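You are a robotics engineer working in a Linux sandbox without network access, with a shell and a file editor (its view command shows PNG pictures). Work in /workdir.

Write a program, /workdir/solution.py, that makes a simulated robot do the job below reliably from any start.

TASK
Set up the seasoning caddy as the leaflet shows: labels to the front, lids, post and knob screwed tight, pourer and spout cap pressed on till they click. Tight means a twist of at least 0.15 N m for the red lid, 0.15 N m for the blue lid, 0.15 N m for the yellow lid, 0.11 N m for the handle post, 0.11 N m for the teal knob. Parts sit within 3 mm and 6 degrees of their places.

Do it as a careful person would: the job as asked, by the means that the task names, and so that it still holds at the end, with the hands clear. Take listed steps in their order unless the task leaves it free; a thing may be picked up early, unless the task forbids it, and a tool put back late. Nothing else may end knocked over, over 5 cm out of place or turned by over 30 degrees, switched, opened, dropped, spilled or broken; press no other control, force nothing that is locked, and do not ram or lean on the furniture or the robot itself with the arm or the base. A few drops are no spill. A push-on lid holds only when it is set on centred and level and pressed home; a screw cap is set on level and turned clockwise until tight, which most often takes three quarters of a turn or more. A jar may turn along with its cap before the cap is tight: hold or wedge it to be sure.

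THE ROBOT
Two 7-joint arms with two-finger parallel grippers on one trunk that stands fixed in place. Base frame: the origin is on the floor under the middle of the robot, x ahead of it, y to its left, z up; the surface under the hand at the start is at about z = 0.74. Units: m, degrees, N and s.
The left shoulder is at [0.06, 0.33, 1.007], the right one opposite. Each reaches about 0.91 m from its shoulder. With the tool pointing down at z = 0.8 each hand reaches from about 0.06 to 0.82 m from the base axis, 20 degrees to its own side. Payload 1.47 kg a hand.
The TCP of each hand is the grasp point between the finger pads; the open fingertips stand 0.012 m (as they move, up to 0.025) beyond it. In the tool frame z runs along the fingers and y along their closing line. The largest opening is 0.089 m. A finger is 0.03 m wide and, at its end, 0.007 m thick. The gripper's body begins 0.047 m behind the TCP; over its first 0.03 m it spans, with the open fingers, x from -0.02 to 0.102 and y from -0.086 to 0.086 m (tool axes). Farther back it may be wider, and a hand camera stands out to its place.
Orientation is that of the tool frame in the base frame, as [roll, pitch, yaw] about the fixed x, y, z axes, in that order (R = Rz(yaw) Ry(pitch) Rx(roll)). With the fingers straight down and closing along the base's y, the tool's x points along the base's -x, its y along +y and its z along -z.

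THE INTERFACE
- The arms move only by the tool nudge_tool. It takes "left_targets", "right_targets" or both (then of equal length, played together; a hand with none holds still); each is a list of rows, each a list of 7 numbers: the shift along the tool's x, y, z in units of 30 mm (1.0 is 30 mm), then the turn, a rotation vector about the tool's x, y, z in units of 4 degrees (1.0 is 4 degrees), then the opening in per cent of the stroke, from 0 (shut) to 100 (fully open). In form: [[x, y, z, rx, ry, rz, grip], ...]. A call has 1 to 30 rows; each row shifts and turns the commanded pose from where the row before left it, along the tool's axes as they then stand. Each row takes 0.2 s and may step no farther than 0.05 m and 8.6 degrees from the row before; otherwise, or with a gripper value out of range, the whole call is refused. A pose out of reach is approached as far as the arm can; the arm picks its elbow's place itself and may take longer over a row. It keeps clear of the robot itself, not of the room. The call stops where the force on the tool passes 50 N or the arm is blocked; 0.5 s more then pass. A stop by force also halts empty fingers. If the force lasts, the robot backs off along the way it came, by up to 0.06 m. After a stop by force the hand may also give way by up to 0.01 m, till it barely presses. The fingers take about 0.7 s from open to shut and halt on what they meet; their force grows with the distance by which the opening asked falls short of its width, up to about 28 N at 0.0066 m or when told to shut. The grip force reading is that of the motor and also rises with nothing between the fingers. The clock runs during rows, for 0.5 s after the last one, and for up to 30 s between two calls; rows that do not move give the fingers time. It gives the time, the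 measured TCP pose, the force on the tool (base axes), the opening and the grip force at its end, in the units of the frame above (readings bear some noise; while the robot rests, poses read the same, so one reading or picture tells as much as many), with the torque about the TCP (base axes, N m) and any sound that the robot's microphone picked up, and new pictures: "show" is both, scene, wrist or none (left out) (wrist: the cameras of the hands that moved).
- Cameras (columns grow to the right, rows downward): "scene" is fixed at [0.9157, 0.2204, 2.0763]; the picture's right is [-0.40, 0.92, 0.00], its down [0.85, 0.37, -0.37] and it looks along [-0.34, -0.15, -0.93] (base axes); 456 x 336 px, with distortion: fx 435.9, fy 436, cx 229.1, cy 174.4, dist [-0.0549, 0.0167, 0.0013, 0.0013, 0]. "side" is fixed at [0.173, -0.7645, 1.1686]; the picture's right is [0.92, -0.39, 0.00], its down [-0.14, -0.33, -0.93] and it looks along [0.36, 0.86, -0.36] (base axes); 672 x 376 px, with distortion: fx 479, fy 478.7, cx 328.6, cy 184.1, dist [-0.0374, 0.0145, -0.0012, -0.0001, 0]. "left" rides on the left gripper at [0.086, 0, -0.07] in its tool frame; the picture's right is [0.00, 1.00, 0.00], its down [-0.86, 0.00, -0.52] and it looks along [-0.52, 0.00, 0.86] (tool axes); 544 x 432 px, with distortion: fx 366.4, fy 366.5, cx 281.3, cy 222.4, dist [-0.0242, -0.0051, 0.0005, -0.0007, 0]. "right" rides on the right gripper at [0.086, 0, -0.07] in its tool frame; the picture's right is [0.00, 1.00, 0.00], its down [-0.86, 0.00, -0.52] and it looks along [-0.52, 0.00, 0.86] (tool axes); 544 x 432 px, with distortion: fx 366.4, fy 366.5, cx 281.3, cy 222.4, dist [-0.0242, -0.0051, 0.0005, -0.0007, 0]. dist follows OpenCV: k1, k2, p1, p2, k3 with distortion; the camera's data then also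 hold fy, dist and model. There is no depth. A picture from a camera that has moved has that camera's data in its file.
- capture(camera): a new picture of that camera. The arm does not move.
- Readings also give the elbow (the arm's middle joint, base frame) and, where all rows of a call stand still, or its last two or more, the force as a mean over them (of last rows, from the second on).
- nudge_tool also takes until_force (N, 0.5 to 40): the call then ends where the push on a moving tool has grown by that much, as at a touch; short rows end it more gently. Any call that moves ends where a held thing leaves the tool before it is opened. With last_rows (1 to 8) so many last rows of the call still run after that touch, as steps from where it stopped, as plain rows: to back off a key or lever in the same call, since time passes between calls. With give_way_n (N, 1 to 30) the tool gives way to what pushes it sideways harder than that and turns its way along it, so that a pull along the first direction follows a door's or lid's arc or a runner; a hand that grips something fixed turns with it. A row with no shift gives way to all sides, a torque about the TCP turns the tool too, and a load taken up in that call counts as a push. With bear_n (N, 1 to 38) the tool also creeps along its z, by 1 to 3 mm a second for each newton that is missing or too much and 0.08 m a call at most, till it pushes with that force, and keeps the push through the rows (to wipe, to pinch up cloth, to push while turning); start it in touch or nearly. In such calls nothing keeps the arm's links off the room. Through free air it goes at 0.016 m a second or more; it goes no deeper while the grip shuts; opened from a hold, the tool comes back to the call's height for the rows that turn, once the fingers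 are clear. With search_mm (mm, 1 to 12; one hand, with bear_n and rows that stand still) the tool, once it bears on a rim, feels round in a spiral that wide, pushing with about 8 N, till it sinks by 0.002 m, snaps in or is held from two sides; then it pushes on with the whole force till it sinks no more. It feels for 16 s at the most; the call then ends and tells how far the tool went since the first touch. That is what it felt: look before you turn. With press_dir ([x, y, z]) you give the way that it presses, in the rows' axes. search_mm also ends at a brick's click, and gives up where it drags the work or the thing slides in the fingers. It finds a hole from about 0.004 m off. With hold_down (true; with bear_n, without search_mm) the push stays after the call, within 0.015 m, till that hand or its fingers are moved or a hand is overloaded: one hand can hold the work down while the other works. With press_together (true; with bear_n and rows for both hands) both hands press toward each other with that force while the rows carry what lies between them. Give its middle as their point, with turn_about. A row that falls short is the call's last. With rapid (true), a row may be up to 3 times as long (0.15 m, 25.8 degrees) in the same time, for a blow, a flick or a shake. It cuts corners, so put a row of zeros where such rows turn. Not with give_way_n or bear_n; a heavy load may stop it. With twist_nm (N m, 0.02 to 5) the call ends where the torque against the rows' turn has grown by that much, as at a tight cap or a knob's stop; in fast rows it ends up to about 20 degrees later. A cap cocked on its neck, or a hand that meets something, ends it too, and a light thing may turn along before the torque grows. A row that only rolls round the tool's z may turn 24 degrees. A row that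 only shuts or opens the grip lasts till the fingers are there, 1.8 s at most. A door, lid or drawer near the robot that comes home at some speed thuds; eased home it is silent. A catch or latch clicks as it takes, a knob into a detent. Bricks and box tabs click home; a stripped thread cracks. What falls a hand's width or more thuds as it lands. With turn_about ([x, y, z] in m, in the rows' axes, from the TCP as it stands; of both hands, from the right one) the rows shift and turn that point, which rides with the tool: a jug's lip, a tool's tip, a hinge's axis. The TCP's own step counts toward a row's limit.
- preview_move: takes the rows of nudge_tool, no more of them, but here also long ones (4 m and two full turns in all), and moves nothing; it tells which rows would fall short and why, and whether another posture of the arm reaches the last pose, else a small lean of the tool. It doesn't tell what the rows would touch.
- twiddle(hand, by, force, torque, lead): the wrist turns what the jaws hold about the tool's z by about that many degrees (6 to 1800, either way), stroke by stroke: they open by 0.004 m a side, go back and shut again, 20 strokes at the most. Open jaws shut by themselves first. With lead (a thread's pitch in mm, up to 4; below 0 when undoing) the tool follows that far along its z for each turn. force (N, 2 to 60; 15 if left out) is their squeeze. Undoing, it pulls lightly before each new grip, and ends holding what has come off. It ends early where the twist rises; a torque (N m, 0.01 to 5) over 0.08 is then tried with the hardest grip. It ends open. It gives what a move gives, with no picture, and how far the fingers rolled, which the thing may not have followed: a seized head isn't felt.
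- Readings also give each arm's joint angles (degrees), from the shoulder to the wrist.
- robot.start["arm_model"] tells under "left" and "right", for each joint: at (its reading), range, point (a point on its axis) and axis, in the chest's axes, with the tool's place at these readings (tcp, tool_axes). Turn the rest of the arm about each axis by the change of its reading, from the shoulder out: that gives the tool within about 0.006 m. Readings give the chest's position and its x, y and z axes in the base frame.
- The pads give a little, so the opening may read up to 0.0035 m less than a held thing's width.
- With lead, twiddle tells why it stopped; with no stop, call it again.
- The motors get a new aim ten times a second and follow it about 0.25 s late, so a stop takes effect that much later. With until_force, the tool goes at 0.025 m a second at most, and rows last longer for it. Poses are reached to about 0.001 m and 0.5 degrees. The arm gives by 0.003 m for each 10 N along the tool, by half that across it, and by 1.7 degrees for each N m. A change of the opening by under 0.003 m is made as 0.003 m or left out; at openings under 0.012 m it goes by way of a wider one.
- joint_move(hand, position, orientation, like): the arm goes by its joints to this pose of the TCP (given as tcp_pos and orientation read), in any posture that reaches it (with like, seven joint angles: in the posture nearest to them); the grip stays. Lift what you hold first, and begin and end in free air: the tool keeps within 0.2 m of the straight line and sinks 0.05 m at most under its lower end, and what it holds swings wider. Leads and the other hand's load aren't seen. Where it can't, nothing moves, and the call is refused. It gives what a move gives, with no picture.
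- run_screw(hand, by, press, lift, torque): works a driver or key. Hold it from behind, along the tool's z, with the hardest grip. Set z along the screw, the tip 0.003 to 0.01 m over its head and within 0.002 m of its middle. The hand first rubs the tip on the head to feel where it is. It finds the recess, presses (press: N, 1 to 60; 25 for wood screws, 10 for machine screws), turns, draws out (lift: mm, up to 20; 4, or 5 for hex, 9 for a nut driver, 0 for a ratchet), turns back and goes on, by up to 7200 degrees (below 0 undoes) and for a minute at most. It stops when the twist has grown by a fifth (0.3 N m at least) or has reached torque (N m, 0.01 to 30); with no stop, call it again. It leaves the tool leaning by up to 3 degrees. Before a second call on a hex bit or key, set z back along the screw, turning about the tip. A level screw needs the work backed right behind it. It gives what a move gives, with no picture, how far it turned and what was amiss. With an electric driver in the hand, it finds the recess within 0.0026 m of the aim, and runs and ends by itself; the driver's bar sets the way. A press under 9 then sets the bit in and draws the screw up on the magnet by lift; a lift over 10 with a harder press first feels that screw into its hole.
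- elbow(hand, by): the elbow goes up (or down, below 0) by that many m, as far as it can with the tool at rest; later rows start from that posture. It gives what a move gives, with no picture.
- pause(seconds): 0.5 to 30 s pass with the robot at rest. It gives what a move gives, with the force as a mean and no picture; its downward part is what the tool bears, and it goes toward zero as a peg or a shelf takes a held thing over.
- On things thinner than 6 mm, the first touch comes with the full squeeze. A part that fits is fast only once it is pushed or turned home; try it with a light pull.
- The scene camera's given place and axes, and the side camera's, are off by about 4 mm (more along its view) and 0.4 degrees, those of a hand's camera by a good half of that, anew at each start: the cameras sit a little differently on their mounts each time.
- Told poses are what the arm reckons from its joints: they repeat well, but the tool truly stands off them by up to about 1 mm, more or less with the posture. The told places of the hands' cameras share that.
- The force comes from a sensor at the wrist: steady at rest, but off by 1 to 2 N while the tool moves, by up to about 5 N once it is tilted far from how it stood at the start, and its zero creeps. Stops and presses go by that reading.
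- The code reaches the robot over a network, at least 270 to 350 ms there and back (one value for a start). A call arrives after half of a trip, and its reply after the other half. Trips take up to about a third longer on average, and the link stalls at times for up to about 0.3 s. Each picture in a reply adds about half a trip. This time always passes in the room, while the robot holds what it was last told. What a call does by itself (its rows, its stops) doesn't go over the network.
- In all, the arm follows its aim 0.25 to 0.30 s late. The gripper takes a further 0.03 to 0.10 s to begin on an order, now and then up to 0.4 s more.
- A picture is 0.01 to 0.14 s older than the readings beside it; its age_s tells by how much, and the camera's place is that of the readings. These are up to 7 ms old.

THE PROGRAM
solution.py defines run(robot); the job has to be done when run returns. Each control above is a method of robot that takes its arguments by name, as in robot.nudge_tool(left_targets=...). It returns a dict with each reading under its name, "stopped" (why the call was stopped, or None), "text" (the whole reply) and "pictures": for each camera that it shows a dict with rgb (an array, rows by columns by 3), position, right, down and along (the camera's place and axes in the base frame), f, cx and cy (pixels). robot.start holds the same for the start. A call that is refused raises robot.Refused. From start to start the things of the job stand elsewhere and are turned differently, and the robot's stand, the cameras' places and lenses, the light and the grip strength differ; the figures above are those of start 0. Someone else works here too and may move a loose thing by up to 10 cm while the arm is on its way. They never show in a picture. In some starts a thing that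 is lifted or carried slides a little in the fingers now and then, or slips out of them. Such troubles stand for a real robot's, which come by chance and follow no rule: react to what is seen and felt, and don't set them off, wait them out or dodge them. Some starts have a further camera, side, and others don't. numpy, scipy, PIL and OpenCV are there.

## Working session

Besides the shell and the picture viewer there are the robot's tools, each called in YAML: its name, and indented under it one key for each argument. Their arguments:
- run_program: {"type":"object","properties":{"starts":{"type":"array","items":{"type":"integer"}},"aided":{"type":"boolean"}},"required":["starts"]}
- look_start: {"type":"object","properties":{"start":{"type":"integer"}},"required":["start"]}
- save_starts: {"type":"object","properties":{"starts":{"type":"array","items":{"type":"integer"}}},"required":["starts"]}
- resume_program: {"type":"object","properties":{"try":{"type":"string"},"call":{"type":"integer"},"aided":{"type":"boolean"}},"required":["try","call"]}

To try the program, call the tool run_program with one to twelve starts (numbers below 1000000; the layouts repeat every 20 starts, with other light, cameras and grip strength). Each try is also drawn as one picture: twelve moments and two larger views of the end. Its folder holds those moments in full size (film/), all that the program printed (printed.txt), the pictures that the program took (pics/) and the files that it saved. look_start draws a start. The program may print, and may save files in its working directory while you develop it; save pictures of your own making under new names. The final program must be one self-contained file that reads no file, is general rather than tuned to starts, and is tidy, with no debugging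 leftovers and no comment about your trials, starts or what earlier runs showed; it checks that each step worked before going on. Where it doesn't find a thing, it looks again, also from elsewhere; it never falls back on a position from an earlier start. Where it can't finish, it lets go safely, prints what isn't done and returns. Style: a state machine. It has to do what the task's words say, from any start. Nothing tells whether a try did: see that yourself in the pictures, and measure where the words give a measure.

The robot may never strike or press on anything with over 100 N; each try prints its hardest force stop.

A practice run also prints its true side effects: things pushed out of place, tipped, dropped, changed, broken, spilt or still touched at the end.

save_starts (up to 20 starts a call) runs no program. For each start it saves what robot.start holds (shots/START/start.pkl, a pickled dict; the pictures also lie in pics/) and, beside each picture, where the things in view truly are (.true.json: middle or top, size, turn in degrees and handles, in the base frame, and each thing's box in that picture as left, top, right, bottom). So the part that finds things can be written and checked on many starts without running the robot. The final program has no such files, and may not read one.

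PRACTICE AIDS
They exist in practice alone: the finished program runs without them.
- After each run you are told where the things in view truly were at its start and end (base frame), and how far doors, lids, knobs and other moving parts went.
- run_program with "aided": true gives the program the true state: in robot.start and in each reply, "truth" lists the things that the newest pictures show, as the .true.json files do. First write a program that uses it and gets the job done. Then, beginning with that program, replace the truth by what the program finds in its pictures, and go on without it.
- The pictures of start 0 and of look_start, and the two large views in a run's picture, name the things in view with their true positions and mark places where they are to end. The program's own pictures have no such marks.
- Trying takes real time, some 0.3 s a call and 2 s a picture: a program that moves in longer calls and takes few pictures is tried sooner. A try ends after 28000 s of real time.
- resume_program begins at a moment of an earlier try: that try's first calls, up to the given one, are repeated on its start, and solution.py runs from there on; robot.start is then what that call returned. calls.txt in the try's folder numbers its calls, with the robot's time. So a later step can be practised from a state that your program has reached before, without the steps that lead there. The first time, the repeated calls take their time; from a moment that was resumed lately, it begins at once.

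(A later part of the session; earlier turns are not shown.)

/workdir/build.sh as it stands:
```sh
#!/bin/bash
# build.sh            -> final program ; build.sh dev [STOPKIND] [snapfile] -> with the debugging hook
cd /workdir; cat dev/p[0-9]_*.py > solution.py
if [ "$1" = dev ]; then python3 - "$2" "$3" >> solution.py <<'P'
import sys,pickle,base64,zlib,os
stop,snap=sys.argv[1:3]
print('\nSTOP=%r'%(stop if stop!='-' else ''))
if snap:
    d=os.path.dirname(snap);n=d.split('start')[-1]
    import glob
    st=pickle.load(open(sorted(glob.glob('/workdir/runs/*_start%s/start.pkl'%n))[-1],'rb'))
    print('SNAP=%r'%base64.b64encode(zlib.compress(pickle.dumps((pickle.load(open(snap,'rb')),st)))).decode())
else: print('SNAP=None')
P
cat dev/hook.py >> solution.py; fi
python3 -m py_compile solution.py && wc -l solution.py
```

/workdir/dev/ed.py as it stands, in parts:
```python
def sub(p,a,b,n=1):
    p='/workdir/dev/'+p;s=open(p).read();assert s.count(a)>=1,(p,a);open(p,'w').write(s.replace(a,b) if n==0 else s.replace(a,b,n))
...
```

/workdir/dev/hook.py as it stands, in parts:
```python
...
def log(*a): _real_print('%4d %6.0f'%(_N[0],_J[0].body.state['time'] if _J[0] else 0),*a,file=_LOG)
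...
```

```bash
cd /workdir; cat dev/p5_scene.py dev/hook.py
```

```text
# The scores above which a thing counts as seen beyond doubt and as seen, and below which it counts as gone.
CLEAR, SURE, UNSURE = 0.55, 0.28, 0.2
# The gap between the table's edge and the wall, and the height of the block in which the spoon stands.
SKIRTING, SPOON_BLOCK = 0.011, 0.03


def sight(kind, T, views, others, free):
    """Fits a kind to the pictures near a pose. Gives the pose, and how well they bear it out, from 0 to 1."""
    shape = SHAPES[kind]
    T, support = fit(lambda at: outlines(shape, at, views, others), T, free)
    if kind == "sifter" and any(lacks_holes(T, view, others) for view in views):
        return T, 0.0
    return T, math.sqrt(support * agreement(shape, T, views, others)[0])


def lacks_holes(T, view, others):
    """Whether a close view onto a sifter's top fails to show its ring of eight holes."""
    angles = np.arange(0.0, 360.0, 7.5)
    ring, eye = outward(T, 0.0098 * heading(angles) + 0.017 * UP), inward(T, view.eye)
    shade = np.log(sample(view.image, view.project(ring)).mean(axis=1) + 8)
    return (np.linalg.norm(eye) < 0.25 and unit(eye)[2] > 0.6 and view.shows(ring, SHAPES["sifter"], T, others).all()
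            and abs(np.mean(shade * np.exp(8j * np.radians(angles)))) < 0.1)


def table_round(thing, views, others):
    """The share of the ground round a thing that looks like the table."""
    outline = outward(thing.pose, thing.shape.wire[::7]) * [1, 1, 0] + TABLE * UP
    away = unit((outline - thing.middle) * [1, 1, 0])
    return colour_map("table", np.vstack([outline + 0.015 * away, outline + 0.04 * away]), views, others).mean()


def sightings(kind, leans, views, others, low, high, count):
    """The things of a kind that the pictures may show between two corners, each with a score."""
    turns = {**dict.fromkeys(POCKETS, (0, 30, 60)), "spoon": (0, 180)}.get(kind, (0,))
    for lean in leans:
        free = on_table(0.007, 3 if kind == "caddy" else 17 * (kind in PERIODS or lean % 180 > 0))
        for likely, T in likely_places(kind, resting(kind, lean), views, others, low, high, count):
            T, score = max((sight(kind, T @ standing([0, 0, 0], yaw), views, others, free)
                            for yaw in (turns if lean == 0 else (0,))), key=lambda found: found[1])
            thing = Thing(kind, T)
            score *= min(1, table_round(thing, views, others) / 0.3)
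            if kind in CONTENTS and lean == 0:
                read_mouth(thing, views, others)
                score *= 1.1 * math.exp(-contents_misfit(thing, kind) / 30)
            yield (likely * score ** 2) ** (1 / 3), thing


def read_mouth(shaker, views, others):
    """Notes what tint shows in a shaker's mouth."""
    points = outward(shaker.pose, 0.008 * heading(np.arange(0.0, 360.0, 30.0)) + 0.0858 * UP)
    for view in views:
        weight = view.shows(points, shaker.shape, shaker.pose, others) * unit(view.eye - points)[:, 2] ** 4
        shaker.mouth += np.r_[weight @ sample(view.tint, view.project(points)), weight.sum()]


def contents_misfit(shaker, kind):
    """How far a shaker is from being of this kind, by what shows in its mouth and by its label's colour."""
    label = shaker.label_hue @ unit(COLOURS[POCKETS[kind][1]][:2])
    return np.sum(((shaker.mouth[:3] / shaker.mouth[3] - CONTENTS[kind]) / [0.03, 0.03, 0.1]) ** 2) - 100 * label


def name_shakers(shakers, kinds):
    """Gives these shakers those of the kinds that suit them best, taken together."""
    names = min(itertools.permutations(kinds, len(shakers)), key=lambda order: sum(
        map(contents_misfit, shakers, order)))
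    for shaker, kind in zip(shakers, names):
        shaker.kind, shaker.shape = kind, SHAPES[kind]


def side_of(bottle, number):
    """The middle of where a label would be on one of a bottle's sides, with y into the bottle."""
    return bottle.pose @ standing([0, 0, 0], 90 * number) @ pose([0, -0.0229, 0.043])


def read_label(bottle, views, others):
    """Notes on which of a bottle's sides the two coloured bars of its label show, and in what hue."""
    across, up = np.meshgrid(np.linspace(-0.011, 0.011, 6), np.linspace(-0.016, 0.016, 17))
    shades = np.array([[*unit(COLOURS[colour][:2]), -0.4] for _, colour in POCKETS.values()]).T
    for number, view in itertools.product(range(4), views):
        side = side_of(bottle, number)
        points = outward(side, np.stack([across, 0 * up, up], -1))
        facing = -unit(inward(side, view.eye))[1]
        if facing > 0.2 and view.shows(points.reshape(-1, 3), bottle.shape, bottle.pose, others).mean() > 0.95:
            tint = sample(view.tint, view.project(points)).mean(axis=1)
            rows = tint @ shades
            bars = np.max(np.minimum(rows[:5].max(axis=0), rows[-5:].max(axis=0)) - rows[5:-5].min(axis=0))
            if bars > max(0.15, bottle.bars.max()):
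                bottle.label_hue = max(tint[:, :2], key=np.linalg.norm)
            bottle.bars[number] = max(bottle.bars[number], bars)
            bottle.sights[number] = max(bottle.sights[number], facing)


def label_sides(bottle):
    """The numbers of the sides that may still bear the label, the likeliest first."""
    sides = sorted(range(4), key=lambda side: 0.1 * bottle.sights[side] - bottle.bars[side])
    if bottle.bars[sides[0]] > 0.08 + 2 * bottle.bars[sides[1:]].max():
        return sides[:1]
    return [side for side in sides if bottle.sights[side] < 0.4 or bottle.bars[side] > 0.08] or sides


def sight_bowl(spoon, view):
    """Fits the D that a standing spoon's bowl shows from straight above. Gives its pose and the fit's support."""
    arc, across = heading(np.linspace(12.0, 168.0, 15)), np.linspace(-0.0115, 0.0115, 10)[:, None] * [1, 0, 0]
    points = np.vstack([arc * [0.0136, 0.0118, 0], across]) + [0, -0.0057, 0.1]
    tangents = np.vstack([unit(np.cross(UP, arc) * [13.6, 11.8, 0]), np.tile([1.0, 0, 0], (len(across), 1))])
    return max((fit(lambda T: [Outline(view, T, points, tangents)], spoon.pose @ standing([0, 0, 0], yaw),
                    on_table(0.006, 17)) for yaw in range(0, 360, 30)), key=lambda found: found[1])


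def is_end_for_end(cap, view):
    """Whether a cap's bore, which is darker than the rim round it, shows at the other end than was thought."""
    sees_top = inward(cap.pose, view.eye)[2] > 0
    ring, end = heading(np.arange(0.0, 360.0, 15.0)), cap.shape.high[2] * sees_top * UP
    middle, rim = (np.median(sample(view.image, view.project(outward(cap.pose, radius * ring + end))))
                   for radius in (0.002, 0.0063))
    return (middle < 0.5 * rim) == sees_top


def first_step(places, tint, size, otherwise):
    """The first of these places, one for each row of a map, at which the tint changes all along the row."""
    change = ndimage.uniform_filter1d(tint[3:] - tint[:-3], 15, axis=1)
    steps = np.median(np.linalg.norm(change, axis=2), axis=1)
    first = np.argmax(steps > size)
    return places[first + steps[first:first + 5].argmax():][1:3].mean() if steps[first] > size else otherwise


class Scene:
    """What is known of the table: its front edge, the wall, the job's things and the relief of all else."""

    CELL = 0.01
    AXES = np.arange(0.1, 0.95, CELL), np.arange(-0.65, 0.75, CELL), TABLE + np.arange(CELL / 2, 0.28, CELL)
    VOXELS = np.stack(np.meshgrid(*AXES, indexing="ij"), -1)

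    def __init__(self):
        """Until it has been seen, the wall is taken to be near, and the table full of things as tall as the post."""
        self.front, self.wall = self.AXES[0][0], 0.485
        self.things, self.decoys, self.lost, self.doubts = [], [], [], []
        self.fill(0.16)

    def fill(self, height):
        self.relief = np.full(self.VOXELS.shape[:2], round(height / self.CELL))
        self.carve([])

    def of(self, kind):
        return [thing for thing in self.things if thing.kind == kind]

    def without(self, *things):
        return [thing for thing in self.things + self.decoys if thing not in things]

    def top_of(self, thing):
        """The uppermost of the things that are mounted on a thing's axis."""
        return next((self.top_of(rider) for rider in self.things if rider.base is thing and thing.base), thing)

    def missing(self):
        wanted = collections.Counter(list(SHAPES) + ["sifter"] * (len(CONTENTS) - 1))
        return list((wanted - collections.Counter(thing.kind for thing in self.things)).elements())

    def move(self, thing, T):
        """Gives a thing a new pose, and takes along what is mounted on it."""
        for rider in self.things:
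            if rider.base is thing:
                self.move(rider, T @ np.linalg.solve(thing.pose, rider.pose))
        thing.pose = T

    def lose(self, thing):
        """Notes that a thing isn't where it was. What fails to be it twice in one place is something else."""
        self.lost.append(thing)
        if thing.kind != "caddy":
            self.things.remove(thing)
            known = any(other.kind == thing.kind and other.overlaps(thing) for other in self.doubts)
            (self.decoys if known else self.doubts).append(thing)

    def refit(self, thing, views, shift=0.006):
        """Corrects the place of a thing and of all on its axis, if the views bear it out. Gives their score."""
        degrees = 2 if thing.kind == "caddy" else 12 * (thing.kind in POCKETS or thing.lies)
        T, score = sight(thing.kind, thing.pose, views, self.without(thing), on_table(shift, degrees))
        if score < CLEAR and thing.base is None:
            far, far_score = sight(thing.kind, thing.pose, views, self.without(thing), on_table(0.016, 1.5 * degrees))
            T, score = (far, far_score) if far_score > score + 0.1 else (T, score)
        lowest = thing
        while lowest.base and lowest.base.base:
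            lowest = lowest.base
        if score > SURE:
            self.move(lowest, T @ np.linalg.solve(thing.pose, lowest.pose))
        return score

    def verify(self, views, held=None):
        """Brings the loose things that these views show up to date, and loses those that aren't there."""
        loose = [thing for thing in self.things if thing.base is None and thing is not held]
        for thing in loose:
            shown = agreement(thing.shape, thing.pose, views, self.without(thing))[1]
            score = self.refit(thing, views) if shown > 0.12 else SURE
            if score < UNSURE and shown > 0.2:
                self.lose(thing)
            elif score > SURE and thing.kind in POCKETS:
                read_label(thing, views, self.without(thing))
                read_mouth(thing, views, self.without(thing))
        shakers = [thing for thing in loose if thing.kind in CONTENTS and thing in self.things]
        name_shakers(shakers, [thing.kind for thing in shakers])

    def measure_table(self, views):
        """Finds the table's front edge, and its left one, along which the wall stands."""
        xs, ys = np.arange(0.15, 0.75, 0.002), np.arange(-0.3, 0.7, 0.002)
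        points = np.stack(np.broadcast_arrays(xs[:, None], ys, TABLE), -1)
        total, count = 0.0, 1e-6
        for view in views:
            at, seen = view.plainly_shows(points, [])
            total, count = total + seen[..., None] * view.tint[at], count + seen[..., None]
        top = total / count
        self.front = first_step(xs[xs < 0.45][::-1], top[xs < 0.45][::-1, ys < 0.4], 0.22, self.front)
        left = top[xs > self.front][:, ys > 0.38].swapaxes(0, 1)
        self.wall = first_step(ys[ys > 0.38], left, 0.09, self.wall - SKIRTING) + SKIRTING

    def carve(self, views):
        """Lowers the relief to where these views see the table, or one of the job's things, through it."""
        for view in views:
            standing_there = np.arange(self.VOXELS.shape[2]) < self.relief[..., None]
            points = self.VOXELS[standing_there]
            at, inside = view.pixels(points)
            patches = ndimage.label(cv2.medianBlur(view.likeness("table"), 5) > 0.4)[0]
            table = (patches[at] > 0) & (np.bincount(patches.ravel())[patches[at]] > 0.03 * patches.size)
            depth = view.depths(self.things)[at]
            standing_there[standing_there] = ~(inside & np.where(
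                np.isfinite(depth), np.linalg.norm(points - view.eye, axis=1) < depth, table))
            self.relief = np.cumprod(standing_there, axis=2).sum(axis=2)
        for thing in self.things:
            apart = thing.shape.distance(inward(thing.pose, self.VOXELS[:, :, 0]))
            self.relief[apart < 0.01] = 0
            if thing.kind == "spoon":
                self.relief[apart < 0.05] = np.minimum(self.relief[apart < 0.05], round(SPOON_BLOCK / self.CELL))
        height = self.relief * np.outer(self.AXES[0] > self.front + 0.01, self.AXES[1] < self.wall - 2 * SKIRTING)
        # Small patches are shadows. What else stands out is either low or leans back, as the leaflet does.
        patches = ndimage.label(height, np.ones((3, 3)))[0]
        height[np.bincount(patches.ravel())[patches] < 14] = 0
        for i in range(1, len(height)):
            height[i] = np.minimum(height[i], np.maximum(height[i - 1] + 2, 7))
        empty = np.arange(self.VOXELS.shape[2] + 10) >= height[..., None]
        self.room = (ndimage.distance_transform_edt(empty) - 0.5) * self.CELL

    def relief_gap(self, points):
        cells = (points - self.VOXELS[0, 0, 0]) / self.CELL
        return ndimage.map_coordinates(self.room, np.moveaxis(cells, -1, 0), order=1, mode="nearest")

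    def gap(self, shape, T, others, within, walled=True):
        """The distance from a placed shape to the relief, these things and the wall, or `within` if larger."""
        points = outward(T, shape.wire)
        gap = min(within, self.relief_gap(points).min(), self.wall - points[:, 1].max() if walled else within)
        for thing in others:
            gap = shape.gap(T, thing.shape, thing.pose, gap)
        return gap

    def find(self, views, low=(-1, -1), high=(1, 1), toppled=False):
        """Looks for the missing things between two corners of the table."""
        low, high = np.maximum(low, [self.front - 0.01, -0.5]), np.minimum(high, [0.8, self.wall - 0.02])
        missing, found = self.missing(), []
        shakers = [kind for kind in CONTENTS if kind in missing]
        for needed in (0.4, 0.36, 0.2):
            sought = ["caddy"] if "caddy" in missing and needed == 0.4 else missing
            spare = [kind for kind in shakers if kind in missing]
            pool = [sighting for kind in set(sought) for sighting in sightings(
                kind, (0, 90) if toppled or kind == "cap" else (0,), views, self.without(), low, high,
                sought.count(kind) + 2)]
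            for score, thing in sorted(pool, key=lambda sighting: -sighting[0]):
                wanted = thing.kind if thing.kind in missing or thing.kind not in spare else next(
                    (kind for kind in spare if kind in missing), None)
                if score > needed and wanted in missing and not any(map(thing.overlaps, self.without())):
                    missing.remove(wanted)
                    found.append(thing)
                    self.things.append(thing)
        name_shakers([thing for thing in found if thing.kind in CONTENTS], shakers)

    def follow_caddy(self, caddy, views):
        """Looks for a caddy that has been moved, with all that is on it."""
        others = [thing for thing in self.without(caddy) if thing.base is None]
        near = sightings("caddy", (0,), views, others, caddy.middle[:2] - 0.13, caddy.middle[:2] + 0.13, 3)
        score, seen = max(near, key=lambda sighting: sighting[0], default=(0, None))
        if score > UNSURE:
            self.move(caddy, seen.pose)


import pickle, sys, time as _time, traceback
_SHORT={'bamboo caddy base':'caddy','garlic shaker':'garlic','salt shaker':'salt','pepper shaker':'pepper','oyster sauce cruet':'cruet','sifter top':'sifter','red lid':'red lid','blue lid':'blue lid','yellow lid':'yellow lid','green pourer':'pourer','black spout cap':'cap','handle post':'post','teal knob':'knob','teal spice spoon':'spoon'}
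_LOG=open('log.txt','w',buffering=1);_J=[None];_N=[0];_ST=['']
_real_print=print
def log(*a): _real_print('%4d %6.0f'%(_N[0],_J[0].body.state['time'] if _J[0] else 0),*a,file=_LOG)
def print(*a):
    log('PRINT',*a)
    if not str(a[0]).startswith('Done'): _real_print(*a)
def _snap(J):
    S=J.scene;T=S.things
    return dict(n=_N[0],front=S.front,wall=S.wall,relief=S.relief.astype(np.int8),
      things=[(t.kind,t.pose,T.index(t.base) if t.base else None,t.inspected,t.bars,t.sights,t.label_hue,t.mouth) for t in T],
      todo=[(s.name,s.tries) for s in J.todo],cams={h:(c.mount,c.hue) for h,c in J.body.cameras.items()},grips=dict(J.body.grips))
_call=Body.call
def _c(self,control,**a):
    try: r=_call(self,control,**a)
    finally: _N[0]+=1
    h=a.get('hand') or ('left' if 'left_targets' in a else 'right')
    extra=[l for l in self.state['text'].splitlines() if l.startswith(('heard','fingers rolled'))]
    if control=='joint_move':
        m=np.abs(self.joints(h)-a['like']).max()
        if m>6: extra.append('miss %.0f'%m)
    o={k:v for k,v in a.items() if k in('until_force','bear_n','search_mm','by')}
    if r or extra or o: log('   ',control,o,r[:70],extra,'z %.4f op %.4f F %s Mz %.2f'%(self.tool(h)[2,3],self.opening(h),np.round(self.force(h),0),self.twist(h)))
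    return r
Body.call=_c
_look=Body.look
def _l(self,hand):
    v=_look(self,hand);J=_J[0];T=J.scene.things
    tr=[dict(t,kind=_SHORT.get(t['name'],t['name'])) for t in self.state.get('truth') or []]
    p=dict(v.picture);p['rgb']=cv2.imencode('.png',p['rgb'])[1]
    pickle.dump(dict(n=_N[0],state=_ST[0],hand=hand,picture=p,tool=v.tool,opening=v.opening,truth=tr,part=T.index(J.part) if J.part in T else None,hold=J.hold,snap=_snap(J)),_VIEWS);_VIEWS.flush()
    _J.append(tr);return v
Body.look=_l
_VIEWS=open('views.pkl','wb')
_follow=Body.follow
def _f(self,hand,poses,**o):
    r=_follow(self,hand,poses,**o)
    if poses and not r and np.linalg.norm((self.tool(hand)-poses[-1])[:3,3])>.0012: log('    MISS',np.round((self.tool(hand)-poses[-1])[:3,3]*1e3,1))
    return r
Body.follow=_f
def _err(t):
    c=[x for x in (_J[-1] if len(_J)>1 else []) if x['kind']==t.kind]
    if not c: return ''
    x=min(c,key=lambda x:np.linalg.norm(t.middle-x['centre']))
    return 'err %s tilt %.1f/%.1f dyaw %.1f'%(np.round((t.middle-x['centre'])*1e3,1),tilt_of(t.pose),x['tilt'],wrap(yaw_of(t.pose)-x['yaw'],90 if t.kind in POCKETS else PERIODS.get(t.kind,1e-3)))
_refit=Scene.refit
def _r(self,t,views,shift=.006):
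    p=t.pose;s=_refit(self,t,views,shift);J=_J[0]
    if s<SURE or t is J.part or (J.part and J.part.kind in [x.kind for x in J.todo] and t.kind==J.step.base) or np.abs(t.pose-p)[:3,3].max()>.003: log('    refit',t.kind,'%.2f'%s,'shown %.2f'%agreement(t.shape,t.pose,views,self.without(t))[1],'moved',np.round((t.pose-p)[:2,3]*1e3,1),_err(t))
    return s
Scene.refit=_r
_mh=Job.measure_hold
def _m(self,view):
    r=_mh(self,view);log('    hold off %.1f'%(r*1e3),'x %.1f z %.1f'%tuple(self.hold[[0,2],3]*1e3),_err(self.part));return r
Job.measure_hold=_m
_tw=Body.twist
def _t(self,hand):
    r=_tw(self,hand)
    if _ST[0]=='tighten' and sys._getframe(1).f_code.co_name=='tighten': _TQ.append(r)
    return r
Body.twist=_t;_TQ=[]
def _wrap(name):
    f=getattr(Job,name)
    @functools.wraps(f)
    def g(self):
        if _TQ: log('    torques',np.round(_TQ,2));_TQ.clear()
        _ST[0]=name;log(name,self.part.kind if self.part else '',self.hand or '',*(['tilt %.0f yaw %.0f q'%(180-tilt_of(self.stance.tool),yaw_of(self.stance.tool)),self.stance.q.round()] if name in('approach','seat','set_down') else []))
        if name=='choose' and self.part is None:
            pickle.dump(_snap(self),open('snap%03d.pkl'%_N[0],'wb'))
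            if STOP and not any(s.kind==STOP for s in self.todo): return None
        return f(self)
    setattr(Job,name,g)
for _n in 'survey choose search inspect plan come_over approach grasp carry set_down seat screw tighten press check tick_off unscrew recover give_up finish'.split():
    if hasattr(Job,_n): _wrap(_n)
def run(robot):
    np.set_printoptions(suppress=True,linewidth=200)
    if SNAP:
        import base64,zlib
        s,start=pickle.loads(zlib.decompress(base64.b64decode(SNAP)));now=robot.start
        class R:
            def __getattr__(_,k): return getattr(robot,k)
        r=R();r.start={**start,**{k:v for k,v in now.items() if k not in('pictures','arm_model')}}
        J=_J[0]=Job(r);S=J.scene;_N[0]=s['n'];S.front,S.wall,S.relief=s['front'],s['wall'],s['relief'].astype(int)
        S.things=[Thing(t[0],t[1]) for t in s['things']]
        for t,x in zip(S.things,s['things']): t.base=None if x[2] is None else S.things[x[2]];t.inspected,t.bars,t.sights,t.label_hue,t.mouth=x[3:]
        S.carve([]);J.todo=[st for n,_ in s['todo'] for st in leaflet() if st.name==n];J.body.grips=s['grips'];J.tours=1
        for h,c in J.body.cameras.items(): c.mount,c.hue=s['cams'][h]
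        J.survey=J.choose
    else:
        J=_J[0]=Job(robot);st={k:v for k,v in robot.start.items() if k not in('pictures','truth')}
        st['pictures']={h:{k:v for k,v in robot.start['pictures'][h].items() if k!='rgb'} for h in HANDS}
        pickle.dump(st,open('start.pkl','wb'))
    try: J.run()
    except Exception: log(traceback.format_exc());_real_print(traceback.format_exc()[-700:])
```

```bash
cd /workdir; cat dev/p6_plan.py; cat dev/vl.py dev/ed.py; grep -rn "fingers rolled" runs/0*/printed.txt | head -5
```

```text
# In mm: a kind's width between the pads, the height at which they meet it, and how far the fingertips go past that.
GRIPS = {**dict.fromkeys(CONTENTS, (45.9, 54, 13)), "cruet": (45.9, 64, 14), "sifter": (34.3, 13, 3),
         **dict.fromkeys(("red lid", "blue lid", "yellow lid"), (43.7, 14, 9)), "pourer": (31.6, 11, 7),
         "cap": (17.7, 13, 9), "post": (24.5, 110, 20), "knob": (42.2, 23, 19), "spoon": (27.5, 100, 10)}
HOMES = {"left": pose([0.3, 0.3, 1.08], pointing_down(0)), "right": pose([0.27, -0.45, 1.08], pointing_down(0))}
GRASP_PITCHES = (0, 10, -10, 20, -20, 30, -30, 45, -45, 60, -60, 90, -90, 135, -135)
WIDE, PLAY = 0.0888, 0.009

Stance = collections.namedtuple("Stance", "cost tool rise q")
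Transfer = collections.namedtuple("Transfer", "cost hand opening pick goal")


def other_hand(hand):
    return HANDS[1 - HANDS.index(hand)]


def width_of(kind):
    return GRIPS[kind][0] / 1000


def fingertips(opening):
    """How far the fingertips stand beyond the TCP."""
    return gripper(opening).high[2]


def turns_of(kind):
    """The directions about a thing's axis in which the camera may stand when a hand holds it."""
    return (90, 270) if kind == "spoon" else range(0, 360, PERIODS.get(kind, 30))


def grasps(kind):
    """The tool poses, in a thing's frame, that hold it from above, each with a cost, the cheapest first."""
    width, height, depth = np.array(GRIPS[kind]) / 1000
    found = []
    for pitch, aside in itertools.product(GRASP_PITCHES, (0, 0.011, -0.011)):
        lean = math.radians(abs(pitch))
        past = max(depth * math.cos(lean) - 0.01 * math.sin(lean), 0.0045) if pitch else depth
        pad = pose([-aside, 0, past - fingertips(width)])
        found.append((abs(pitch) / 12 + 200 * abs(aside), pose(height * UP, pointing_down(0, pitch)) @ pad))
    return sorted(found, key=lambda grasp: grasp[0])


def level_jawed(tools):
    return [tool for tool in tools if abs(tool[2, 1]) < 0.2]


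def between(start, end, step, degrees=8.0):
    """Poses along the straight way from one to another, the last included."""
    shift, twist = end[:3, 3] - start[:3, 3], rotvec(end[:3, :3] @ start[:3, :3].T)
    count = max(1, math.ceil(np.linalg.norm(shift) / step), math.ceil(np.degrees(np.linalg.norm(twist)) / degrees))
    return [twisted(start, np.r_[shift, twist] * (i + 1) / count) for i in range(count)]


class Planner:
    """Finds grasps, postures and ways that keep an arm clear of all that the scene holds."""

    def __init__(self, body, scene):
        self.body, self.arms, self.scene = body, body.arms, scene

    def arm_gaps(self, hand, q):
        """For each posture, how near the arm's links come to the wall, the relief, the things or the other arm."""
        other, radii = other_hand(hand), Arm.BALLS[:, 4]
        balls = self.arms[hand].balls(q)
        gaps = np.minimum(self.scene.wall - balls[..., 1], self.scene.relief_gap(balls))
        if (balls[..., 2] - radii).min() < TABLE + 0.22:
            gaps = np.min([gaps, balls[..., 2] - TABLE] + [
                thing.shape.distance(inward(thing.pose, balls)) for thing in self.scene.things], axis=0)
        idle = self.arms[other].balls(self.body.homes[other][None])[0]
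        apart = (np.linalg.norm(balls[:, :, None] - idle, axis=-1) - radii - 0.03).min(axis=2)
        return (np.minimum(gaps, apart) - radii).min(axis=1)

    def hand_gap(self, hand, tool, opening, others, within):
        shape = gripper(opening)
        points = outward(tool, shape.wire)
        pillar = np.linalg.norm((points - self.arms[hand].shoulder)[:, :2], axis=1).min() - 0.085
        idle = np.linalg.norm(inward(HOMES[other_hand(hand)], points) - [0.02, 0, -0.1], axis=1).min() - 0.16
        table = 3 * (points[:, 2].min() - TABLE)
        return self.scene.gap(shape, tool, others, min(within, pillar, idle, table))

    def glides(self, hand, q, corners):
        """The postures in which the arm follows straight ways through these tool poses, or None if it can't."""
        arm = self.arms[hand]
        poses = [T for ends in zip([arm.tool_at(q)] + corners, corners) for T in between(*ends, 0.02)]
        way = arm.follow(q, poses)
        if way is None or arm.room(way).min() < min(4, arm.room(q).min() - 0.5):
            return None
        gaps, bent = self.arm_gaps(hand, np.vstack([q, way])), way[:, 3].min() > min(34, q[3] - 0.5)
        return way if bent and gaps.min() > min(0.008, gaps[0] - 0.002) else None

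    def stance(self, hand, tool, opening, others, rises=(0.0,)):
        """The best way for an arm to take this tool pose and to hover over it by one of the rises, or None."""
        arm = self.arms[hand]
        across = -tool[1, 3] * np.sign(arm.shoulder[1])
        if tool[2, 2] > -0.4 or across > 0.4 or np.linalg.norm(tool[:3, 3] - arm.shoulder) > 0.9:
            return None
        q, lean = arm.postures(tool[:3, 3], tool[:3, :3])
        gap = self.hand_gap(hand, tool, opening, others, 0.015) if len(q) else 0
        if gap < 0.0025:
            return None
        gaps = self.arm_gaps(hand, q)
        costs = ((lean / 40) ** 2 + np.sum(np.maximum(1 - arm.room(q) / 25, 0) ** 2, axis=1) * 3
                 + np.maximum(1 - gaps / 0.06, 0) ** 2 * 4 + np.maximum(60 - q[:, 3], 0) / 15
                 + np.clip(1 - q[:, 5] / 25, 0, 1.5) * 3 + (np.abs(q[:, [0, 2, 4]]) / 200).sum(axis=1)
                 + (1 - gap / 0.015) ** 2 * 3 + 8 * max(across, 0) + 1e3 * (gaps < 0.01))
        best = costs.argmin()
        for number, rise in enumerate(rises if costs[best] < 1e3 else ()):
            way = self.glides(hand, q[best], [raised(tool, rise)])
            if way is not None and all(self.hand_gap(hand, T, opening, others, 0.003) > 0.002
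                                       for T in between(tool, raised(tool, rise), 0.03)):
                return Stance(costs[best] + number, tool, rise, way[-1])
        return None

    def stances(self, hand, tools, opening, others, rises=(0.0,)):
        """Those of the tool poses that an arm can take, the best first."""
        now = self.body.joints(hand)
        found = filter(None, (self.stance(hand, tool, opening, others, rises) for tool in tools))
        return sorted(found, key=lambda stance: stance.cost + np.abs(stance.q - now).max() / 600)

    def is_clear(self, hand, way, opening, load, margin, swung):
        """Whether the hand and its load keep a margin through these postures. Swung ones also count the wall."""
        others = self.scene.without(load and load[0])
        for q in way:
            tool = self.arms[hand].tool_at(q)
            if self.hand_gap(hand, tool, opening, others, margin) < margin:
                return False
            if load and self.scene.gap(load[0].shape, tool @ load[1], others, margin, swung) < margin:
                return False
        return True

    def escapes(self, hand, q, level, opening, load):
        """Straight ways from a posture up to a level: their cost, their corners and the posture at the end."""
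        tool = self.arms[hand].tool_at(q)
        rise = max(level - tool[2, 3], 0)
        back = unit(([0.42, 0.3 * self.arms[hand].shoulder[1], 0] - tool[:3, 3]) * [1, 1, 0])
        found = []
        for cost, upright, away in ((0, 1, 0), (1, 1, 0.12), (2, 0.4, 0.12), (3, 0, 0.12)):
            corners = [raised(tool, upright * rise), pose(tool[:3, 3] + rise * UP + away * back, tool[:3, :3])]
            way = self.glides(hand, q, corners)
            if way is not None and (not away or self.is_clear(hand, way[1:], opening, load, 0.002, False)):
                found.append((cost, corners, way[-1]))
        return found

    def swing(self, hand, start, end, opening, load):
        """The postures at which to halt on a move by the joints, or None if that move isn't clear."""
        way = np.linspace(start, end, 2 + int(np.max(np.abs(end - start) / [2, 2, 2, 2, 4, 4, 8])))
        gaps = self.arm_gaps(hand, way)
        order = np.argsort(np.arange(len(way)) * 0.618 % 1)
        if gaps.min() < min(0.02, gaps[[0, -1]].min() - 0.003) or not self.is_clear(
                hand, way[order], opening, load, 0.02, True):
            return None
        points, halts, first = self.arms[hand].forward(way)[0], [], 0
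        for last in range(2, len(way)):
            part = points[first:last + 1]
            if np.linalg.norm(part - np.linspace(part[0], part[-1], len(part)), axis=1).max() > 0.1 or (
                    part[:, 2].min() < part[[0, -1], 2].min() - 0.025):
                first = last - 1
                halts.append(way[first])
        return halts + [end]

    def route(self, hand, start, end, opening, load=None):
        """A way between two postures: corners to rise through, postures to swing through, corners to sink through.

        A load is the thing held, with its pose in the tool's frame; it is carried low."""
        heights = self.arms[hand].forward(np.array([start, end]))[0][:, 2]
        lowest = heights.max() if load else TABLE + 0.23
        for level in lowest + np.array([0, 0.025, 0.05, 0.08, 0.12, 0.17, 0.24, -0.03, -0.06]):
            pairs = itertools.product(*(self.escapes(hand, q, level, opening, load) for q in (start, end)))
            for (_, up, first), (_, down, last) in sorted(pairs, key=lambda pair: pair[0][0] + pair[1][0]):
                halts = self.swing(hand, first, last, opening, load)
                if halts:
                    return up, halts, [down[0], self.arms[hand].tool_at(end)]
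        return None

    def lookouts(self, hands, target, eyes):
        """Hands and stances, the best first, whose camera sees a point from one of these places."""
        found = []
        for hand, eye in itertools.product(hands, eyes):
            tools = [aimed(eye, target, yaw) for yaw in range(0, 360, 45)]
            found += [(stance.cost + 4 * (1 + stance.tool[2, 2]) + self.body.is_home(hand), hand, stance)
                      for stance in self.stances(hand, tools, WIDE, self.scene.without())]
        return [entry[1:] for entry in sorted(found, key=lambda entry: entry[0])]

    def picks(self, hand, thing, grasp, turns):
        """The openings and stances, the best first, in which a hand can take a thing with this grasp."""
        top = outward(thing.pose, thing.shape.wire)[:, 2].max()
        tools = level_jawed(thing.pose @ standing([0, 0, 0], yaw) @ grasp for yaw in turns)
        for play in (2 * PLAY, PLAY) if tools else ():
            opening = width_of(thing.kind) + play
            over = top - outward(tools[0], gripper(opening).wire)[:, 2].min()
            stances = self.stances(hand, tools, opening, self.scene.without(thing), (over + 0.03, over + 0.012))
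            if stances:
                return [(opening, stance._replace(cost=stance.cost + 1.5 * (play == PLAY))) for stance in stances]
        return []

    def places(self, hand, thing, hold, goal, sunk):
        """The stances, the best first, that set a held thing at its goal, into which it sinks that far."""
        turns = (0,) if thing.kind in PERIODS else turns_of(thing.kind)
        tools = level_jawed(goal @ standing([0, 0, 0], yaw) @ np.linalg.inv(hold) for yaw in turns)
        return self.stances(hand, tools, width_of(thing.kind) + PLAY, self.scene.without(thing),
                            (sunk + 0.03, sunk + 0.018, sunk + 0.008))

    def transfer(self, thing, goal, sunk, coaxial):
        """The best way to take a thing and set it at its goal in one go, or None."""
        kind, best = thing.kind, None
        groups = [[yaw] for yaw in turns_of(kind)] if kind in PERIODS else [turns_of(kind)]
        for (cost, grasp), hand, turns in itertools.product(grasps(kind)[:1 if coaxial else None], HANDS, groups):
            if best and best.cost < cost + 1:
                break
            for opening, pick in self.picks(hand, thing, grasp, turns)[:1]:
                hold = np.linalg.solve(pick.tool, thing.pose)
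                for place in self.places(hand, thing, hold, goal, sunk)[:1]:
                    total = cost + pick.cost + place.cost
                    if (best is None or total < best.cost) and self.route(
                            hand, pick.q, place.q, width_of(kind), (thing, hold)):
                        best = Transfer(total, hand, opening, pick, goal)
        return best

    def free_spots(self, thing):
        """Places on the table with much room round them, near its middle, the best first."""
        scene, points = self.scene, Scene.VOXELS[::2, ::2, 1].reshape(-1, 3)
        room = np.min([scene.relief_gap(points), points[:, 0] - scene.front, scene.wall - points[:, 1] - 0.05] + [
            other.shape.distance(inward(other.pose, points)) for other in scene.without(thing)], axis=0)
        costs = np.linalg.norm((points[:, :2] - [0.42, 0]) * [1.5, 1], axis=1) - 5 * np.minimum(room, 0.08)
        costs[room < 0.045] = 1
        spots = []
        while len(spots) < 6 and costs.min() < 0.5:
            spots.append(points[costs.argmin()] * [1, 1, 0])
            costs[np.linalg.norm(points[:, :2] - spots[-1][:2], axis=1) < 0.07] = 1
        return spots

    def rests(self, thing, yaw):
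        """Poses on free spots in which a thing may be set down: upright or, if it isn't upright now, lying."""
        kind, spots = thing.kind, self.free_spots(thing)
        upright = [(0, by) for by in ((0, 45, 90, 135) if kind in PERIODS else (0,)) if kind != "spoon"]
        lying = [(90, by) for by in range(0, 360, 45) if kind == "spoon" or tilt_of(thing.pose) > 45]
        for ways in (upright, lying):
            for spot, (lean, by) in itertools.product(spots, ways):
                T = standing(spot, yaw + by) @ resting(kind, lean)
                if self.scene.gap(thing.shape, T, self.scene.without(thing), 0.01) == 0.01:
                    yield T

    def relay(self, thing, goal, sunk, coaxial):
        """A way to set a thing down on a free spot from which it can go to its goal in one go, or None."""
        stood = thing.pose
        for there in self.rests(thing, yaw_of(goal)):
            found = self.transfer(thing, there, 0.0, False)
            thing.pose = there
            onward = found and self.transfer(thing, goal, sunk, coaxial)
            thing.pose = stood
            if onward:
                return found
        return None
exec(open('/workdir/dev/lib.py').read())
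class Cam: pass
def records(run):
    out=[]
    with open(f'/workdir/runs/{run}/views.pkl','rb') as f:
        while 1:
            try: out.append(dict(pickle.load(f),old=int(run[:3])<24))
            except EOFError: return out
def unpack(r):
    c=Cam();c.mount,c.hue=r['snap']['cams'][r['hand']]
    if r.get('old'): c.mount=pose([-.00105,0,0])@c.mount
    p=dict(r['picture']);p['rgb']=cv2.imdecode(p['rgb'],1)
    v=View(p,r['tool'],r['opening'],c);s=r['snap'];S=Scene.__new__(Scene);S.decoys,S.lost,S.doubts=[],[],[]
    S.front,S.wall,S.relief=s['front'],s['wall'],s['relief'].astype(int)
    S.things=[Thing(t[0],t[1]) for t in s['things']]
    for t,x in zip(S.things,s['things']): t.base=None if x[2] is None else S.things[x[2]];t.inspected,t.bars,t.sights,t.label_hue,t.mouth=x[3:]
    part=None if r['part'] is None else S.things[r['part']]
    if r['hold'] is not None: part.pose=r['tool']@r['hold']
    return v,S,part
def rec(run,n): return [r for r in records(run) if r['n']==n][0]
def sub(p,a,b,n=1):
    p='/workdir/dev/'+p;s=open(p).read();assert s.count(a)>=1,(p,a);open(p,'w').write(s.replace(a,b) if n==0 else s.replace(a,b,n))
def between_(p,a,b,new):
    p='/workdir/dev/'+p;s=open(p).read();i=s.index(a);j=s.index(b,i+1) if b else len(s);open(p,'w').write(s[:i]+new+s[j:])
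runs/010_start5/printed.txt:15:twiddle t 332.7 [0.5865 0.1897 0.8612] yaw -15.5 F [-0.1, 0.1, 0.0] M [-0.02, -0.02, 0.0] w 0.0643 0.0 ['fingers rolled: 723.0', 'strokes: 7', 'stopped: the twist at the wrist rose to the torque asked for']
runs/013_start5/printed.txt:10:twiddle t 519.0 [0.6064 0.1338 0.9007] yaw 159.4 F [0.0, -0.2, -0.2] M [0.02, 0.01, 0.01] w 0.0377 0.1 ['fingers rolled: 1100.0', 'strokes: 7']
runs/013_start5/printed.txt:20:twiddle t 631.4 [0.6061 0.1341 0.9534] yaw 160.0 F [-0.1, -0.1, -0.1] M [0.01, -0.01, 0.0] w 0.0615 0.2 ['fingers rolled: 1100.0', 'strokes: 7']
runs/014_start5/printed.txt:1:twiddle t 729.0 [0.6064 0.1339 0.9448] yaw 159.5 F [-0.1, -0.2, -0.1] M [0.02, 0.0, 0.01] w 0.0615 0.1 ['fingers rolled: 1100.0', 'strokes: 7']
runs/015_start5/printed.txt:6:twiddle t 857.2 [0.6063 0.134  0.9434] yaw -60.1 F [-0.4, -0.4, -0.3] M [0.04, -0.05, 0.01] w 0.0615 0.0 ['fingers rolled: 278.0', 'strokes: 4', 'stopped: the twist at the wrist rose to the torque asked for']
```

```bash
cd /workdir; head -20 dev/p1_kin.py; python3 - <<'P'
exec(open('/workdir/dev/ed.py').read())
sub('hook.py',"    h=a.get('hand') or","    if control=='twiddle' and 'fingers rolled' not in self.state:\n        log('KEYS',list(self.state));self.state['fingers rolled']=float(self.state['text'].split('fingers rolled:')[1].split()[0])\n    h=a.get('hand') or")
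P
./build.sh dev
```

```text
"""Sets up the seasoning caddy as its leaflet shows."""
import collections
import functools
import itertools
import math

import cv2
import numpy as np
from scipy import ndimage
from scipy.spatial.transform import Rotation

UP = np.array([0.0, 0.0, 1.0])
HANDS = ("left", "right")


def unit(v):
    v = np.asarray(v, float)
    return v / np.maximum(np.linalg.norm(v, axis=-1, keepdims=True), 1e-12)


2046 solution.py
```

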